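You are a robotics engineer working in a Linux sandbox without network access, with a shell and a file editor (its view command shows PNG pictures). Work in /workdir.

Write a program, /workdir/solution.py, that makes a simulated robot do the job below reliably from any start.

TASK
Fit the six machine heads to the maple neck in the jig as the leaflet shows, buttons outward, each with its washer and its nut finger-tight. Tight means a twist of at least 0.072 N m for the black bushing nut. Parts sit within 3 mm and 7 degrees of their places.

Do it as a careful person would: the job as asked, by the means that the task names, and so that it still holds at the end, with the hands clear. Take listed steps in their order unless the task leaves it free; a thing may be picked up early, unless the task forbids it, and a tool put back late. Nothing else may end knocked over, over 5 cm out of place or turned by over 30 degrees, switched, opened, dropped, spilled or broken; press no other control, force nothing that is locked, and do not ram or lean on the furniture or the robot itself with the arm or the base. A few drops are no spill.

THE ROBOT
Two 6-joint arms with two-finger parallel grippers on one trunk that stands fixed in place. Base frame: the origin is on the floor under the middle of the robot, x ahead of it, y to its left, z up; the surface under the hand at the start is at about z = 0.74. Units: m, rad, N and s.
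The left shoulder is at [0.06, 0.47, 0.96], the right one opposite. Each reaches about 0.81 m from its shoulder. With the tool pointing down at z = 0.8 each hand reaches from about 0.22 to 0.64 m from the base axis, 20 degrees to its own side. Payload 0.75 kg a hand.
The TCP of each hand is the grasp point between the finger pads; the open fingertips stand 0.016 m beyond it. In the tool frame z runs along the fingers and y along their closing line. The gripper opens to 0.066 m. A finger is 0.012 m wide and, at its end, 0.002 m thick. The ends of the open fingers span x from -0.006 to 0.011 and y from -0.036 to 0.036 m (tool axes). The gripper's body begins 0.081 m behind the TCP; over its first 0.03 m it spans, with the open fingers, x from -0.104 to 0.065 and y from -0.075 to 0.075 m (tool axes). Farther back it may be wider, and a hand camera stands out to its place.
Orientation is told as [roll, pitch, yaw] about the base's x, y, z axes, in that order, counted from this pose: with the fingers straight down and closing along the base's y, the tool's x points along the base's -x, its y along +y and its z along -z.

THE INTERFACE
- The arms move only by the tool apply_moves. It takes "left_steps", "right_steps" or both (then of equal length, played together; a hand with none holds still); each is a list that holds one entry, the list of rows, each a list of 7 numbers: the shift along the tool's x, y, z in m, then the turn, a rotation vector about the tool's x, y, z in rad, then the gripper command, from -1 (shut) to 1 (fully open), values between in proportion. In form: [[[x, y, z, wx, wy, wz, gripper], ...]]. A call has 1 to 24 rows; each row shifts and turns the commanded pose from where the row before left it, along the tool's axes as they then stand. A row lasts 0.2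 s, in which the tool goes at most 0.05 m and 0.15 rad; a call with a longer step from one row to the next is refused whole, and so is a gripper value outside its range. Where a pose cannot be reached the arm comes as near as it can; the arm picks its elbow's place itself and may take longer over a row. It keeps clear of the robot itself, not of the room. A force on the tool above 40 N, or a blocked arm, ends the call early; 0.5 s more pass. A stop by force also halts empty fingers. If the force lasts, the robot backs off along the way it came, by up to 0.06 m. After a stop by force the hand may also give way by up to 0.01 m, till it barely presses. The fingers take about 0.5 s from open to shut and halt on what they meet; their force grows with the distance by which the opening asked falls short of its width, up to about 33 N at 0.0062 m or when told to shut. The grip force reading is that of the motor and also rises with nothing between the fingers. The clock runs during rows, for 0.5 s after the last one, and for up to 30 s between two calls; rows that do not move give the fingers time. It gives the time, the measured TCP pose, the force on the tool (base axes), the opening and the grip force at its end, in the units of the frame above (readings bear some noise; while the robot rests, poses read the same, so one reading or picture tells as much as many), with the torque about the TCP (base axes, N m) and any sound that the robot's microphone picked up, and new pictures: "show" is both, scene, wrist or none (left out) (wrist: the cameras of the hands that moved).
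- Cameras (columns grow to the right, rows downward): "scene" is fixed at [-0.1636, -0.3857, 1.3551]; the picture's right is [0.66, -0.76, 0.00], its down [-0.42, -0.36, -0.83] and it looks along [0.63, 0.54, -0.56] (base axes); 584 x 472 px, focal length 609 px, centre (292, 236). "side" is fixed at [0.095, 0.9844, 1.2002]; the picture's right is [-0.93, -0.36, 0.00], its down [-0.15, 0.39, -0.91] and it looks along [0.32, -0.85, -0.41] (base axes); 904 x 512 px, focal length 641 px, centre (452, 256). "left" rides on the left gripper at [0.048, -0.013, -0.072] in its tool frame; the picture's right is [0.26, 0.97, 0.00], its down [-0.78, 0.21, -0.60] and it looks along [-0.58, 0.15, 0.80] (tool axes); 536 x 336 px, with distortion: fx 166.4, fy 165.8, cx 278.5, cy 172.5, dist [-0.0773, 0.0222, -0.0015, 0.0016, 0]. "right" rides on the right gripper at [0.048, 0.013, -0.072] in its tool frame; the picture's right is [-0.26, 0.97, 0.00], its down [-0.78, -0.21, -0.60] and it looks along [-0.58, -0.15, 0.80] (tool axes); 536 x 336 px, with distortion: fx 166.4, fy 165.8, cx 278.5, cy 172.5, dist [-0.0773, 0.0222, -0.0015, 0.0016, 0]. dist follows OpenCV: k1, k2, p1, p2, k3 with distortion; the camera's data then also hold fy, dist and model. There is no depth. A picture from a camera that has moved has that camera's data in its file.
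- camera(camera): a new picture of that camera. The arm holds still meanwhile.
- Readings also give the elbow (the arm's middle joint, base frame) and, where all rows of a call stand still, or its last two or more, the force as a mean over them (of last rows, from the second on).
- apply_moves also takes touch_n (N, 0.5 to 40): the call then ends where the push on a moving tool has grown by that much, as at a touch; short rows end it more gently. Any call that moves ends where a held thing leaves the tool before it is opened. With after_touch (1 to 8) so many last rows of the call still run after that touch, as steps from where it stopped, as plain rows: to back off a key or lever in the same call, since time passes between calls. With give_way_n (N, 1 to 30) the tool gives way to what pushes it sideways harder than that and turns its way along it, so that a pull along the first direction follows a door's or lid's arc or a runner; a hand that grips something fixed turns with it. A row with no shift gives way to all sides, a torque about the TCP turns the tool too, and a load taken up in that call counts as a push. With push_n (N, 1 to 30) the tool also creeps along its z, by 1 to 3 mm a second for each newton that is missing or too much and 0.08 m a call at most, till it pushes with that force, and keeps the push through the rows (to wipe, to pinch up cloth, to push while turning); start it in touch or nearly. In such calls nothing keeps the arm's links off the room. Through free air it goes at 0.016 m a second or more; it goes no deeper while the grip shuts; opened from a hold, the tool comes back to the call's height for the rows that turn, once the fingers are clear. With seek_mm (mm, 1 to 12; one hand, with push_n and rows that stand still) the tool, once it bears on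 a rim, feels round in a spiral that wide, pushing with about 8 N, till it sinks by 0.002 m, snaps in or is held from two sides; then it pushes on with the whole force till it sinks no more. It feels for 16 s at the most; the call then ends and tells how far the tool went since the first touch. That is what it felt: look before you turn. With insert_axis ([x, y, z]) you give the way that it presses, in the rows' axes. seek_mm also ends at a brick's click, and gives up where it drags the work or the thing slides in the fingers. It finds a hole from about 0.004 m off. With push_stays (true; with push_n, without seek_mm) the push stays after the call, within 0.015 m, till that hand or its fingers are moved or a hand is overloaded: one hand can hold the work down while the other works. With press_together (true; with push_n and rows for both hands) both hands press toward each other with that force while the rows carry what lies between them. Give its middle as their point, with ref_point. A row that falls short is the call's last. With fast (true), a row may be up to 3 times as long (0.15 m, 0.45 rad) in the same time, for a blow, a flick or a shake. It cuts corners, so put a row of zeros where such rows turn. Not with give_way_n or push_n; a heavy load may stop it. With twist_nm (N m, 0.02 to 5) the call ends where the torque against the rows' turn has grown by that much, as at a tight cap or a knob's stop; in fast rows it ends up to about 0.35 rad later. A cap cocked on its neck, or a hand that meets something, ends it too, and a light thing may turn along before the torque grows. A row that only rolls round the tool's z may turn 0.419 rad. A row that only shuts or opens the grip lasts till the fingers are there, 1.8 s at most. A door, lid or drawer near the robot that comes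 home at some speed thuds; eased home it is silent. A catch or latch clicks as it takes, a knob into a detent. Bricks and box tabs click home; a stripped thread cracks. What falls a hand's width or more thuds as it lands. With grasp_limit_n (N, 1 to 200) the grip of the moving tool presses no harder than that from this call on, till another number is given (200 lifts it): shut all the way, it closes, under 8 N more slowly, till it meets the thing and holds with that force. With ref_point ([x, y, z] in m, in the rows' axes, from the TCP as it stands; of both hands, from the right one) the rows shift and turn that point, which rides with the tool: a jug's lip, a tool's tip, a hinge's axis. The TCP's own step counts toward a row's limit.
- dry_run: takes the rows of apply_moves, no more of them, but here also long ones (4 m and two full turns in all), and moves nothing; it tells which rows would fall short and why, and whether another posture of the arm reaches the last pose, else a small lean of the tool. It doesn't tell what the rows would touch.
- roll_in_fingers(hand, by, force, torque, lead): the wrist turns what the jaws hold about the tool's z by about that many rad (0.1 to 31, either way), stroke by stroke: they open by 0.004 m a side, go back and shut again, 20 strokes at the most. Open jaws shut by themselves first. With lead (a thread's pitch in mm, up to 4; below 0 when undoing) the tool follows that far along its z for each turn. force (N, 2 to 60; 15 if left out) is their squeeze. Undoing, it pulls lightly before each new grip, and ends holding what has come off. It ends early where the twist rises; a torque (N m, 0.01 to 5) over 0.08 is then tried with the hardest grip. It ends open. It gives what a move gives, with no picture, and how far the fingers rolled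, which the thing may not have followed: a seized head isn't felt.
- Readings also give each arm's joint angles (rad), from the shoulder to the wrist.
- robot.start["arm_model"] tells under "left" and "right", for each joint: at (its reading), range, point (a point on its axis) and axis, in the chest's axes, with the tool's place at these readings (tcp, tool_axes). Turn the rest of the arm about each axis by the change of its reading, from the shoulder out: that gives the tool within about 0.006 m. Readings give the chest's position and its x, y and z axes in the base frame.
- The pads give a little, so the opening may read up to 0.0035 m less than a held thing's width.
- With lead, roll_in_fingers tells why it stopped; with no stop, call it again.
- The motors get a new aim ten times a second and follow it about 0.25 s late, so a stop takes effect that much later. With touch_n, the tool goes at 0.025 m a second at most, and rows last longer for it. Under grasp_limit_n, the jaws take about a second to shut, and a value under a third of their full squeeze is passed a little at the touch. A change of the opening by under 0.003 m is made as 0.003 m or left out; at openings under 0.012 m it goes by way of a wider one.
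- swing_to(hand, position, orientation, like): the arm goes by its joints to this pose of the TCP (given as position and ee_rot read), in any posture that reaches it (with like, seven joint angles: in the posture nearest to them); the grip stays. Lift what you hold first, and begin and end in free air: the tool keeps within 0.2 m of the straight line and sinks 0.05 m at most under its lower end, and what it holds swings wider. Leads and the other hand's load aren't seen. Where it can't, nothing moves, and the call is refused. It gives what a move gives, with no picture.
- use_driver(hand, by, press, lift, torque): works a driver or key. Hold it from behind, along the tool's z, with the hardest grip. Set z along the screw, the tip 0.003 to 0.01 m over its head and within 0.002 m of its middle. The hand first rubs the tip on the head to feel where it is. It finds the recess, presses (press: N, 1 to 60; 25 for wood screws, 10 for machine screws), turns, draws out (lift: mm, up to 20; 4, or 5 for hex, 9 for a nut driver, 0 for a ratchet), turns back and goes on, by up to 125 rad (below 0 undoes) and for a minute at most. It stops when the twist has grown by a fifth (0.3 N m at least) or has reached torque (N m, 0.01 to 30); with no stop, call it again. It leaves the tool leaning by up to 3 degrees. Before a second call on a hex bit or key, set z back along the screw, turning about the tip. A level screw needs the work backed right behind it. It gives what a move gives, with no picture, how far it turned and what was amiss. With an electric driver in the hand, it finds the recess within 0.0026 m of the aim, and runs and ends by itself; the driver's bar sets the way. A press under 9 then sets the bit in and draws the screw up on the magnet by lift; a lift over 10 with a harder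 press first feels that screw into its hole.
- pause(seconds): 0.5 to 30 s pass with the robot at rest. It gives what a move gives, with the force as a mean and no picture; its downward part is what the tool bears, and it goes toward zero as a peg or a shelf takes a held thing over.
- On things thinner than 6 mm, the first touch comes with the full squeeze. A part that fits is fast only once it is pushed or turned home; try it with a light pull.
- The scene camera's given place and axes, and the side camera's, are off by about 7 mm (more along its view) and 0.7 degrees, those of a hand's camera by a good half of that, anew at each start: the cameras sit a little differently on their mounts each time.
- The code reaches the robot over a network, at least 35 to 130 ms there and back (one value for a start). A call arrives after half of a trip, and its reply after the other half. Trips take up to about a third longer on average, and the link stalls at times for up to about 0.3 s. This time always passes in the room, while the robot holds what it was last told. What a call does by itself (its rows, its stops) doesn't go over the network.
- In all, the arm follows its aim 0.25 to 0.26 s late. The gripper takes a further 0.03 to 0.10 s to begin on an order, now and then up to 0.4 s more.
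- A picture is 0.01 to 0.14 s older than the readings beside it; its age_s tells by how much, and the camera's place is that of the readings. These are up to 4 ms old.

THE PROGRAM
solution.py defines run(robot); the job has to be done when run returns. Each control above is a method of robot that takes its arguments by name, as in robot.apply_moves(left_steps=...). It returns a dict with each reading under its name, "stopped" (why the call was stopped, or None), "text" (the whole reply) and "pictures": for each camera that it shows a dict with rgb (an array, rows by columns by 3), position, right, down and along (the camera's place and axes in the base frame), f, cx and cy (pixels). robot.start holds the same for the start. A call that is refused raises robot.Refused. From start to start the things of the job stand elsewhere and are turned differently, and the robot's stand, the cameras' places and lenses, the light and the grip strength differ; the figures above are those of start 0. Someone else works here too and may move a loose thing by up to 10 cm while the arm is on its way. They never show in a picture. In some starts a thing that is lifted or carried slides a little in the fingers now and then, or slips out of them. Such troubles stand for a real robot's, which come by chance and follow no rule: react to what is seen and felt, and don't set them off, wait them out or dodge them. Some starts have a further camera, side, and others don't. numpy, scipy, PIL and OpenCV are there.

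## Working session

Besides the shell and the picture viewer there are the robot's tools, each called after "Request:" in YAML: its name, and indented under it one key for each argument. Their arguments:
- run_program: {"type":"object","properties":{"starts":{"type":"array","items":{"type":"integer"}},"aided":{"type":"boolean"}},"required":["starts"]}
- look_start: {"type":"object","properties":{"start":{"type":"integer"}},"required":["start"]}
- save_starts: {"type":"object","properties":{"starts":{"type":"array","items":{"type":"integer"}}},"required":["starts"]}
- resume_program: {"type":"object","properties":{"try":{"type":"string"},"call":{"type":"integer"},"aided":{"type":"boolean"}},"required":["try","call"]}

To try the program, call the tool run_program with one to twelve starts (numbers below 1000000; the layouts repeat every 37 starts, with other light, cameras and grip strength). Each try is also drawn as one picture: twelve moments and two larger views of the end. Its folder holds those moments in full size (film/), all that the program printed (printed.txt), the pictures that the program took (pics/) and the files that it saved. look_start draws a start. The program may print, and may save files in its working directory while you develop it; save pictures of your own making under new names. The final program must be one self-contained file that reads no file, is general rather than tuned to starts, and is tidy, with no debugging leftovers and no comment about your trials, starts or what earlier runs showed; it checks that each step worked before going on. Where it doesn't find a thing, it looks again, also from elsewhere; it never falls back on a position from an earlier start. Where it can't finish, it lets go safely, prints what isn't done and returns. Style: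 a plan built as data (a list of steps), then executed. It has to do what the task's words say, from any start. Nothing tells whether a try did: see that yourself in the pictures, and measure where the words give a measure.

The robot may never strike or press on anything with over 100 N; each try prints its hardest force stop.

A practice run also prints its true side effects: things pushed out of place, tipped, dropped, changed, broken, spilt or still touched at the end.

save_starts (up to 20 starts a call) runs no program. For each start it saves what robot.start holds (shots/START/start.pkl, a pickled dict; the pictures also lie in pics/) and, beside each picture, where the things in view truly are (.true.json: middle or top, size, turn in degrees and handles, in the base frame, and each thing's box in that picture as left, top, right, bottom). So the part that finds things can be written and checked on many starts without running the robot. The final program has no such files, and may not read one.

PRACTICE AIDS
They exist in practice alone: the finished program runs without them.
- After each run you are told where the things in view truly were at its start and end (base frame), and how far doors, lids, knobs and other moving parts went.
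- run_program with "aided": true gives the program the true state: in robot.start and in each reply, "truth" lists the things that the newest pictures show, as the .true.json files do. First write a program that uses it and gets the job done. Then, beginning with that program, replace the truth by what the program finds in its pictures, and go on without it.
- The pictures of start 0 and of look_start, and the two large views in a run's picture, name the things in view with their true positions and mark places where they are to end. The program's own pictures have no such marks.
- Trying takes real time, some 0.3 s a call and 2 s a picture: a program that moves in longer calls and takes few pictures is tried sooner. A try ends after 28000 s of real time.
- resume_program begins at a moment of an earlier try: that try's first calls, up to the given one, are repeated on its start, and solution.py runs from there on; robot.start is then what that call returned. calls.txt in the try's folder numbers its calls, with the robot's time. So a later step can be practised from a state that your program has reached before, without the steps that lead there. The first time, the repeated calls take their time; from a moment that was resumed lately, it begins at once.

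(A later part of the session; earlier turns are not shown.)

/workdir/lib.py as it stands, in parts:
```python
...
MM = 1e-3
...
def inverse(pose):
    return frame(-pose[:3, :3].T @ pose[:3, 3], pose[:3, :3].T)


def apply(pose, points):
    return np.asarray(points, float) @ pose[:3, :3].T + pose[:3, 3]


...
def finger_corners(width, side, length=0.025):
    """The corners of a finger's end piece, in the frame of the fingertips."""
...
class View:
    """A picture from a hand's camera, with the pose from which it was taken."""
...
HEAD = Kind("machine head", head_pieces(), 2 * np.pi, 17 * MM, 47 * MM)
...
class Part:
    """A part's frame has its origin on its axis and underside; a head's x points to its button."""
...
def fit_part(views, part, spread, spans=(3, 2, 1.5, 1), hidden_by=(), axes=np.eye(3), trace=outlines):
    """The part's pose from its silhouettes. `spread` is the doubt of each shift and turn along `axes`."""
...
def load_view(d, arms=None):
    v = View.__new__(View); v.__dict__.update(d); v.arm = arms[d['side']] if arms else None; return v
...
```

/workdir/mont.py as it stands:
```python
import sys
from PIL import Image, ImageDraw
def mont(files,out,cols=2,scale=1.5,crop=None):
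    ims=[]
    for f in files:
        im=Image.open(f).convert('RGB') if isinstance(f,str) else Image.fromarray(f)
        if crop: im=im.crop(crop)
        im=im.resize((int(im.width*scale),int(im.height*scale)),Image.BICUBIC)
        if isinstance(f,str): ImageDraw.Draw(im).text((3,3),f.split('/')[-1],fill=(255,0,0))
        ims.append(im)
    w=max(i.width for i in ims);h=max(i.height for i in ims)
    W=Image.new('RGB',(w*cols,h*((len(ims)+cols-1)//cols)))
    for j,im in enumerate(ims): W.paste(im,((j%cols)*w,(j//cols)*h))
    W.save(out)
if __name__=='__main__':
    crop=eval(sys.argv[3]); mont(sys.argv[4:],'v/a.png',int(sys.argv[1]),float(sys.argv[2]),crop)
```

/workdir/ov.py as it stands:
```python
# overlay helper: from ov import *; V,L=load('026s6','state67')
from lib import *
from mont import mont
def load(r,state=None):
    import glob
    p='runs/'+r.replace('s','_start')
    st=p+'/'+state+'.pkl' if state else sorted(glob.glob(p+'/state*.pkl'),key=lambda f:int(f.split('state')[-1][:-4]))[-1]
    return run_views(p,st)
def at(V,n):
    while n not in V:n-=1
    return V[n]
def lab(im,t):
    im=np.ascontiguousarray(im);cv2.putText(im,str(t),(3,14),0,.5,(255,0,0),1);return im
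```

```bash
cd /workdir && cat > t28.py <<'E'
from ov import *
import lib
def tones(k):
    def f(self):
        colours=self.rgb+np.float32(12);r,g,b=np.moveaxis(colours,-1,0)
        return {"black": r+k*np.maximum(0,r-1.12*b), "white": b, "steel": b/r, "maple": (r+g)/2, "mirror": colours}
    return property(f)
slips={(17,88),(17,215),(25,94),(12,203)}
res={}
for s in (1,2,6,7,9,10,12,17,20,25,32,36):
    D=pickle.load(open(f'v/d_026s{s}.pkl','rb'));prev=None
    for i,d in enumerate(D):
        if d[0]=='inspect' and 'head' in d[2] and D[i-1][0]=='hover' and (i<2 or True):
            v=load_view(d[3]);held=d[4];fingers=[apply(v.tips,finger_corners(v.width,side,0.04)) for side in (-1,1)];row=[]
            for k in (0,2):
                View.tones=tones(k)
                p=fit_part([v],Part(HEAD,v.tips@held),np.r_[1*MM,0.1*MM,0.3*MM,0.02,0.03,0.05],(2,1.5,1),axes=v.tips[:3,:3],hidden_by=fingers)
                row.append((p.quality,(inverse(v.tips)@p.pose-held)[0,3]*1e3))
            res.setdefault(s,[]).append(f"{d[1]}{'!'*((s,d[1]) in slips)}:{row[0][0]:.2f}/{row[1][0]:.2f}({row[0][1]:.1f}/{row[1][1]:.1f})")
    print(s,' '.join(res[s]))
E
python3 t28.py
```

```text
1 83:0.81/0.86(0.2/0.2) 104:0.44/0.69(0.4/0.4) 129:0.54/0.66(-1.4/-1.4) 157:0.88/0.89(0.1/0.1) 178:0.71/0.83(0.7/0.8) 201:0.73/0.74(0.0/-0.1)
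2 52:0.81/0.86(0.4/0.4) 79:0.36/0.48(0.4/0.5) 98:0.44/0.32(-0.5/0.4) 133:0.48/0.68(-0.7/-0.8) 167:0.74/0.77(0.4/0.4) 191:0.70/0.75(0.3/0.4) 214:0.77/0.75(-0.1/-0.0)
6 76:0.52/0.55(-0.5/-0.7) 109:0.25/0.25(-0.2/-0.4) 141:0.37/0.37(-0.1/-0.1)
7 51:0.91/0.84(0.4/0.3) 69:0.85/0.85(-0.9/-0.8) 91:0.81/0.74(0.2/0.2) 110:0.71/0.68(-0.1/-0.2)
9 70:0.83/0.83(0.5/0.5) 95:0.40/0.74(-0.5/-0.7) 151:0.49/0.51(1.0/0.9) 211:0.65/0.60(0.5/0.7)
10 55:0.47/0.66(0.4/0.1) 75:0.34/0.29(0.5/-0.2) 115:0.47/0.60(-0.6/-0.7) 152:0.70/0.82(0.2/0.1) 178:0.76/0.78(0.9/0.6) 204:0.84/0.95(0.5/0.5) 230:0.71/0.80(0.0/-0.2) 262:0.69/0.89(-0.8/-0.8)
12 76:0.91/0.91(0.7/0.8) 95:0.50/0.54(-1.3/-1.4) 122:1.00/1.00(0.4/0.3) 139:0.35/0.40(0.3/0.2) 163:0.96/0.96(0.6/0.6) 186:1.00/0.97(-0.0/-0.2) 203!:0.10/0.15(-0.3/-0.4) 249:0.76/0.77(-0.3/-0.3) 271:0.75/0.75(-0.6/-0.6)
17 50:0.97/0.97(-0.3/-0.3) 68:0.86/0.97(0.1/0.1) 88!:0.00/0.00(-0.0/-0.0) 118:0.65/0.65(0.1/0.1) 144:0.91/0.91(0.9/0.8) 162:0.42/0.43(0.2/0.3) 190:0.70/0.68(-0.2/-0.2) 215!:0.38/0.39(-0.3/-0.3)
20 79:0.42/0.58(0.5/0.1) 107:0.38/0.36(0.2/0.2) 135:0.41/0.44(-1.5/-1.5) 161:0.65/0.68(0.2/0.2) 187:0.41/0.38(-0.2/-0.2) 227:0.73/0.75(-0.2/-0.2) 246:0.64/0.70(-0.7/-0.7) 262:0.73/0.73(-0.5/-0.5) 281:0.86/0.88(-0.4/-0.3) 299:0.77/0.76(-0.8/-0.6) 328:0.69/0.71(-0.5/-0.5)
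25 66:0.79/0.88(-0.1/-0.1) 94!:0.00/0.00(0.0/0.0) 144:0.64/0.68(1.6/1.6) 174:0.79/0.84(0.3/0.3) 203:0.80/0.80(-0.4/-0.4) 236:0.80/0.81(-1.8/-1.8) 277:0.47/0.48(-1.2/-1.2) 316:0.79/0.77(0.0/0.0)
32 50:0.45/0.63(0.3/0.2) 79:0.00/0.00(0.0/0.0) 107:0.30/0.42(-0.3/-0.2) 130:0.66/0.69(0.2/0.0) 165:0.00/0.00(-0.0/-0.0) 201:0.71/0.74(-0.0/-0.0) 223:0.69/0.74(-0.1/-0.1)
36 77:0.78/0.80(-0.2/-0.2) 97:0.62/0.75(0.2/0.3) 125:0.82/0.87(0.3/0.3) 153:0.79/0.76(-0.1/-0.0) 181:0.73/0.71(-0.3/-0.2) 218:0.80/0.81(-0.4/-0.3)
```

```bash
cd /workdir && wc -l src/*.py && cat src/a_base.py src/b_arm.py
```

```text
  105 src/a_base.py
  254 src/b_arm.py
  229 src/c_view.py
  228 src/d_parts.py
   86 src/d_partsneck.py
  113 src/e_cell.py
  194 src/f_plan.py
  308 src/g_job.py
  144 src/h_neck.py
  148 src/i_posts.py
   41 src/j_run.py
 1850 total
"""Fit six machine heads, the neck, six washers and six nuts in the jig.

Lengths are in metres and angles in radians. Places are given in the jig's frame: its origin lies on the
bench under the middle of the white plate, x points away from the robot, y toward the heel rest, z up.
"""
import functools
import itertools
from collections import namedtuple
from dataclasses import dataclass

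import cv2
import numpy as np
from scipy.ndimage import gaussian_filter1d, map_coordinates

MM = 1e-3
DEG = np.pi / 180
UP = np.array([0.0, 0.0, 1.0])
BENCH_Z = 0.74


class Setback(Exception):
    """A step did not work out; it may be tried again."""


# ---------------------------------------------------------------------------------------------- geometry

def rot(vector):
    return cv2.Rodrigues(np.asarray(vector, float))[0]


def rotvec(matrix):
    skew = np.array([matrix[2, 1] - matrix[1, 2], matrix[0, 2] - matrix[2, 0], matrix[1, 0] - matrix[0, 1]]) / 2
    sine, cosine = np.linalg.norm(skew), (np.trace(matrix) - 1) / 2
    if cosine < -0.99:
        return cv2.Rodrigues(np.ascontiguousarray(matrix))[0].ravel()
    return skew if sine < 1e-12 else skew * np.arctan2(sine, cosine) / sine


def rot_y(angle):
    c, s = np.cos(angle), np.sin(angle)
    return np.array([[c, 0, s], [0, 1.0, 0], [-s, 0, c]])


def rot_z(angle):
    c, s = np.cos(angle), np.sin(angle)
    return np.array([[c, -s, 0], [s, c, 0], [0, 0, 1.0]])


def frame(place=(0, 0, 0), axes=None):
    pose = np.eye(4)
    pose[:3, 3] = place
    if axes is not None:
        pose[:3, :3] = axes
    return pose


def inverse(pose):
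    return frame(-pose[:3, :3].T @ pose[:3, 3], pose[:3, :3].T)


def apply(pose, points):
    return np.asarray(points, float) @ pose[:3, :3].T + pose[:3, 3]


def twist(six):
    return frame(six[:3], rot(six[3:6]))


def untwist(pose):
    return np.r_[pose[:3, 3], rotvec(pose[:3, :3])]


def shifted(pose, by):
    return frame(pose[:3, 3] + by, pose[:3, :3])


def between(a, b, share):
    turn = rotvec(a[:3, :3].T @ b[:3, :3])
    return frame(a[:3, 3] + share * (b[:3, 3] - a[:3, 3]), a[:3, :3] @ rot(share * turn))


def wrap(angle, period=2 * np.pi):
    return (angle + period / 2) % period - period / 2


def unit(vector):
    return vector / np.linalg.norm(vector, axis=-1, keepdims=True)


def heading_of(vector):
    return np.arctan2(vector[1], vector[0])


def along(heading):
    return np.array([np.cos(heading), np.sin(heading), 0.0])


FINGERS_DOWN = np.diag([-1.0, 1.0, -1.0])


def hand_axes(heading, tilt=0.0):
    """Tool axes with a level closing line and the fingers leaning by `tilt` toward `heading`."""
    return rot_z(heading) @ rot_y(-tilt) @ FINGERS_DOWN


# -------------------------------------------------------------------------------------------------- arms

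JOINTS = [0, 1, 3, 4, 5, 6]
UPPER_ARM, FOREARM, WRIST_TO_TCP = np.array([0.05955, 0.0, 0.3]), 0.3, 0.1997
TCP_TO_TIPS = frame([3.3 * MM, 0, 15.7 * MM])
FULL_OPENING = 0.066
LOWEST = np.array([-3.0, -1.7, 0.33, -2.9, -1.75, -2.98])
HIGHEST = np.array([3.0, 1.195, 2.9, 2.9, 2.12, 2.98])
NOTICED = np.array([1.0, 2.0, 2.5, 2.0, 2.0, 2.0]) * 1e-3      # joint steps below this count as standing still
STIFFNESS = 170.0                                              # N m per rad of lead, for the first three joints


def wrist_reach(q):
    return abs(0.306 * np.sin(q[1] + 0.196) + FOREARM * np.sin(q[1] + q[2]))


class Arm:
    """One arm: its kinematics, its calibration and closed-loop moves of the point between its fingertips."""

    def __init__(self, robot, side):
        self.robot, self.side = robot, side
        mirror = 1.0 if side == "left" else -1.0
        self.signs = np.array([-mirror, 1, 1, -mirror, 1, -mirror])
        self.shoulder = np.array(robot.start["arm_model"][side]["point"][1]) + robot.start["chest position"]
        view, right = unit(np.array([-0.5765, 0.1532 * mirror, 0.8026])), np.array([0.2568 * mirror, 0.9665, 0])
        right = unit(right - view * (right @ view))
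        self.mount = frame([0.048, -0.013 * mirror, -0.072], np.array([right, np.cross(view, right), view]).T)
        self.errors = np.zeros(18)                  # joint zeros, camera mount, shoulder
        self.base = frame([0, 0, -BENCH_Z])         # from the robot's base frame to the jig's
        self.opening, self.load = FULL_OPENING, 0.0
        self.read(robot.start)
        self.lead = self.dead_band(self.q)[0]       # how far the motors' aim is ahead of the readings

    # Kinematics of the readings, in the robot's base frame.

    def forward(self, q, jacobian=False):
        q = q * self.signs
        waist = rot_z(q[0])
        elbow = self.shoulder + waist @ rot_y(q[1]) @ UPPER_ARM
        forearm = waist @ rot_y(q[1] + q[2])
        wrist = elbow + forearm[:, 2] * FOREARM
        rolled = forearm @ rot_z(q[3])
        axes = rolled @ rot_y(q[4]) @ rot_z(q[5])
        tcp = wrist + axes[:, 2] * WRIST_TO_TCP
        if not jacobian:
            return frame(tcp, axes)
        pins = np.array([UP, waist[:, 1], waist[:, 1], forearm[:, 2], rolled[:, 1], axes[:, 2]]) * self.signs[:, None]
        levers = tcp - np.array([self.shoulder, self.shoulder, elbow, wrist, wrist, wrist])
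        return np.vstack([np.cross(pins, levers).T, pins.T])

    def backward(self, tcp):
        wrist = tcp[:3, 3] - tcp[:3, 2] * WRIST_TO_TCP - self.shoulder
        upper, crook = np.linalg.norm(UPPER_ARM), np.arctan2(UPPER_ARM[0], UPPER_ARM[2])
        cosine = (wrist @ wrist - upper ** 2 - FOREARM ** 2) / (2 * upper * FOREARM)
        if abs(cosine) > 1:
            return None
        bend, waist = np.arccos(cosine), heading_of(wrist)
        lift = (np.arctan2(np.hypot(*wrist[:2]), wrist[2]) - crook
                - np.arctan2(FOREARM * np.sin(bend), upper + FOREARM * cosine))
        rest = (rot_z(waist) @ rot_y(lift + bend + crook)).T @ tcp[:3, :3]
        return self.signs * [waist, lift, bend + crook, np.arctan2(rest[1, 2], rest[0, 2]),
                             np.arccos(np.clip(rest[2, 2], -1, 1)), np.arctan2(rest[2, 1], -rest[2, 0])]

    def read(self, reply):
        self.reply = reply
        roll, pitch, yaw = reply[self.side + "_ee_rot"]
        axes = rot_z(yaw) @ rot_y(pitch) @ rot([roll, 0, 0]) @ FINGERS_DOWN
        q = np.array(reply[self.side + "_joint angles"])[JOINTS]
        rough = self.forward(q)
        miss = np.r_[reply[self.side + "_position"] - rough[:3, 3], rotvec(axes @ rough[:3, :3].T)]
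        weights = np.array([10, 10, 10, 1, 1, 1.0])
        system = np.vstack([self.forward(q, True) * weights[:, None], np.eye(6)])
        self.q = q + np.linalg.lstsq(system, np.r_[miss * weights, np.zeros(6)], rcond=None)[0]
        self.width = reply[self.side + "_gripper_width"]

    # Calibrated poses, in the jig's frame.

    def footing(self, errors):
        return frame(self.shoulder) @ twist(errors[12:]) @ frame(-self.shoulder)

    def camera_pose(self, q, errors, base):
        return base @ self.footing(errors) @ self.forward(q + errors[:6]) @ self.mount @ twist(errors[6:12])

    def pose_at(self, q):
        return self.base @ self.footing(self.errors) @ self.forward(q + self.errors[:6]) @ TCP_TO_TIPS

    @property
    def pose(self):
        return self.pose_at(self.q)

    @property
    def root(self):
        return apply(self.base, self.shoulder)

    def solve(self, pose, slack=0.0):
        """The joint readings that put the fingertips at `pose`, or None where it is out of reach."""
        q = self.backward(inverse(self.base @ self.footing(self.errors)) @ pose @ inverse(TCP_TO_TIPS))
        if q is None:
            return None
        q = wrap(q - self.errors[:6])
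        fits = (q >= LOWEST - slack).all() and (q <= HIGHEST + slack).all() and q[4] > 0.12 - slack
        return q if fits else None

    def joints_for(self, pose):
        q = self.solve(pose, slack=0.025)
        if q is None:
            raise Setback(f"the {self.side} hand does not reach {np.round(pose[:3, 3], 3)}")
        return q

    # Moves.

    def dead_band(self, q):
        """The middle and the half width of the range of leads in which friction holds each joint still."""
        reach, load = wrist_reach(q), self.load
        return (np.array([0, -44 * reach - 2.0 * load, -6 - 0.9 * load, 0, -4, 0]) * 1e-3,
                np.array([2.4, 2.5 + 25 * reach + 0.7 * load, 5.5, 2.6, 3.5, 2.4]) * 1e-3)

    def efforts(self):
        """The torques of the first three motors beyond the arm's own weight, from the force reading."""
        slopes, lever = self.forward(self.q, True), -WRIST_TO_TCP * self.forward(self.q)[:3, 2]
        force = self.reply.get(self.side + "_mean force") if not self.reply.get("stopped") else None
        return (slopes[:3].T + np.cross(slopes[3:].T, lever))[:3] @ (force or self.reply[self.side + "_ft_force"])

    def rows(self, aims):
        grip = 2 * self.opening / FULL_OPENING - 1
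        poses = [self.forward(q) for q in [self.q + self.lead, *aims]]
        return [[*map(float, untwist(inverse(a) @ b)), float(grip)] for a, b in zip(poses, poses[1:])]

    def took(self, reply, aim, free):
        """Take in a reply. In free air the joints' dead bands tell how far the aim can be from the readings."""
        before = self.q
        self.read(reply)
        self.lead = aim - self.q
        (droop, friction), moved = self.dead_band(self.q), self.q - before
        if reply["stopped"]:
            self.lead = droop - np.r_[self.efforts() / STIFFNESS, 0, 0, 0] + self.load * np.array([0, 2.0, 0.9, 0, 0, 0]) * 1e-3
        elif free:
            sliding = np.abs(moved) > 3 * NOTICED
            self.lead += 0.4 * sliding * (droop + friction * np.sign(moved) - self.lead)
            self.lead = np.clip(self.lead, droop - friction - 0.008, droop + friction + 0.008)

    def play(self, aims, free=True, look=False, **options):
        """Send the motors through `aims`, one a row."""
        aims = list(aims)
        while aims:
            batch, aims = aims[:24], aims[24:]
            show = {"show": "wrist"} if look and not aims else {}
            reply = self.robot.apply_moves(**{self.side + "_steps": [self.rows(batch)]}, **show, **options)
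            self.took(reply, batch[-1], free)
            if reply["stopped"]:
                break
        return self.reply["stopped"]

    def line(self, goals, stride, start=None):
        """Joint readings along straight lines through the fingertip poses `goals`."""
        path = [self.q if start is None else start]
        for goal in goals:
            first, start, last = path[-1], self.pose_at(path[-1]), self.joints_for(goal)
            step = untwist(inverse(start) @ goal)
            count = int(np.ceil(max(np.linalg.norm(step[:3]) / stride, np.linalg.norm(step[3:]) / 0.1, 1e-3)))
            for share in np.arange(1, count + 1) / count:
                q = self.solve(between(start, goal, share), slack=0.025)
                path.append(first + share * (last - first) if q is None else q)
        return path[1:]

    def arc(self, end, height):
        """Joint readings on the joints' direct way to `end`, kept above `height`."""
        lever, path = np.abs(end - self.q), []
        count = int(np.ceil(max(lever @ [0.6, 0.5, 0.3, 0.15, 0.15, 0] / 0.045, lever[3:].sum() / 0.13, 1e-3)))
        for q in np.linspace(self.q, end, count + 1)[1:]:
            pose = self.pose_at(q)
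            raised = self.solve(shifted(pose, max(0.0, height - pose[2, 3]) * UP))
            path.append(q if raised is None or np.abs(raised - q).max() > 0.8 else raised)
        return path

    def aims_along(self, path):
        """Aims that lead through the joint readings `path`, each pushed ahead by the friction to be met."""
        droop, friction = self.dead_band(self.q)
        aims, anchor, push = [], self.q.copy(), np.clip((self.lead - droop) / friction, -1, 1)
        for q in path:
            moving, (droop, friction) = np.abs(q - anchor) > NOTICED, self.dead_band(q)
            push, anchor = np.where(moving, np.sign(q - anchor), push), np.where(moving, q, anchor)
            aims.append(q + droop + push * friction)
        return self.in_rows(aims)

    def in_rows(self, aims):
        """Keep aims within the joints' ranges and split steps that are too long for one row."""
        rows, last = [], self.q + self.lead
        for aim in aims:
            aim = np.clip(aim, LOWEST - 0.06, HIGHEST + 0.025)
            step = untwist(inverse(self.forward(last)) @ self.forward(aim))
            count = int(max(np.linalg.norm(step[:3]) / 0.045, np.linalg.norm(step[3:]) / 0.135)) + 1
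            rows += list(np.linspace(last, aim, count + 1)[1:])
            last = aim
        return rows

    def follow(self, path, rest=0, **options):
        aims = self.aims_along(path)
        return self.play(aims + aims[-1:] * rest, **options)

    def move(self, *goals, stride=0.03, **options):
        return self.follow(self.line(goals, stride), **options)

    def hold(self, rows=1, **options):
        return self.play([self.q + self.lead] * rows, **options)

    def settle(self, goal, across=0.6 * MM, height=2.0 * MM, turn=1.0 * DEG, tries=10):
        """Close in on `goal` until the readings say that the fingertips are there."""
        target = self.joints_for(goal)
        for _ in range(tries):
            pose = self.pose
            miss, askew = goal[:3, 3] - pose[:3, 3], rotvec(goal[:3, :3] @ pose[:3, :3].T)
            if np.hypot(*miss[:2]) < across and abs(miss[2]) < height and np.linalg.norm(askew) < turn:
                return True
            step = self.fewest_joints(target - self.q, across, height, turn)
            droop, friction = self.dead_band(self.q)
            aim = self.q + np.where(step != 0, step + droop + friction * np.sign(step),
                                    np.clip(self.lead, droop - 0.5 * friction, droop + 0.5 * friction))
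            stuck = self.q
            self.play(self.in_rows([aim]))
            refused = (step != 0) & ((self.q - stuck) * np.sign(step) < 0.3 * np.abs(step))
            self.lead -= refused * np.sign(step) * 0.3 * friction
        return False

    def fewest_joints(self, miss, across, height, turn):
        """The joint step that best makes up for the joint error `miss`, counting each joint that moves as a risk."""
        weights = 1 / np.array([across, across, height, turn, turn, turn])
        effect = self.forward(self.q, True) * weights[:, None]
        wanted, scatter = effect @ miss, np.sum((effect * NOTICED) ** 2, axis=0)
        options = []
        for used in itertools.product((False, True), repeat=6):
            used, step = np.array(used), np.zeros(6)
            if used.any():
                part = effect[:, used]
                step[used] = np.linalg.solve(part.T @ part + 200 * np.eye(used.sum()), part.T @ wanted)
                options.append((np.sum((wanted - effect @ step) ** 2) + 0.3 * scatter[used].sum(), step))
        return min(options, key=lambda option: option[0])[1]

    def grip(self, opening, force=None, **options):
        self.opening = opening
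        if force:
            options["grasp_limit_n"] = force
        self.hold(free=False, **options)
        return self.width

    def look(self):
        """A picture from the hand's camera, taken at rest."""
        self.hold(2, free=False, look=True)
        return self.seen()

    def seen(self):
        return View(self.reply["pictures"][self.side], self)
```

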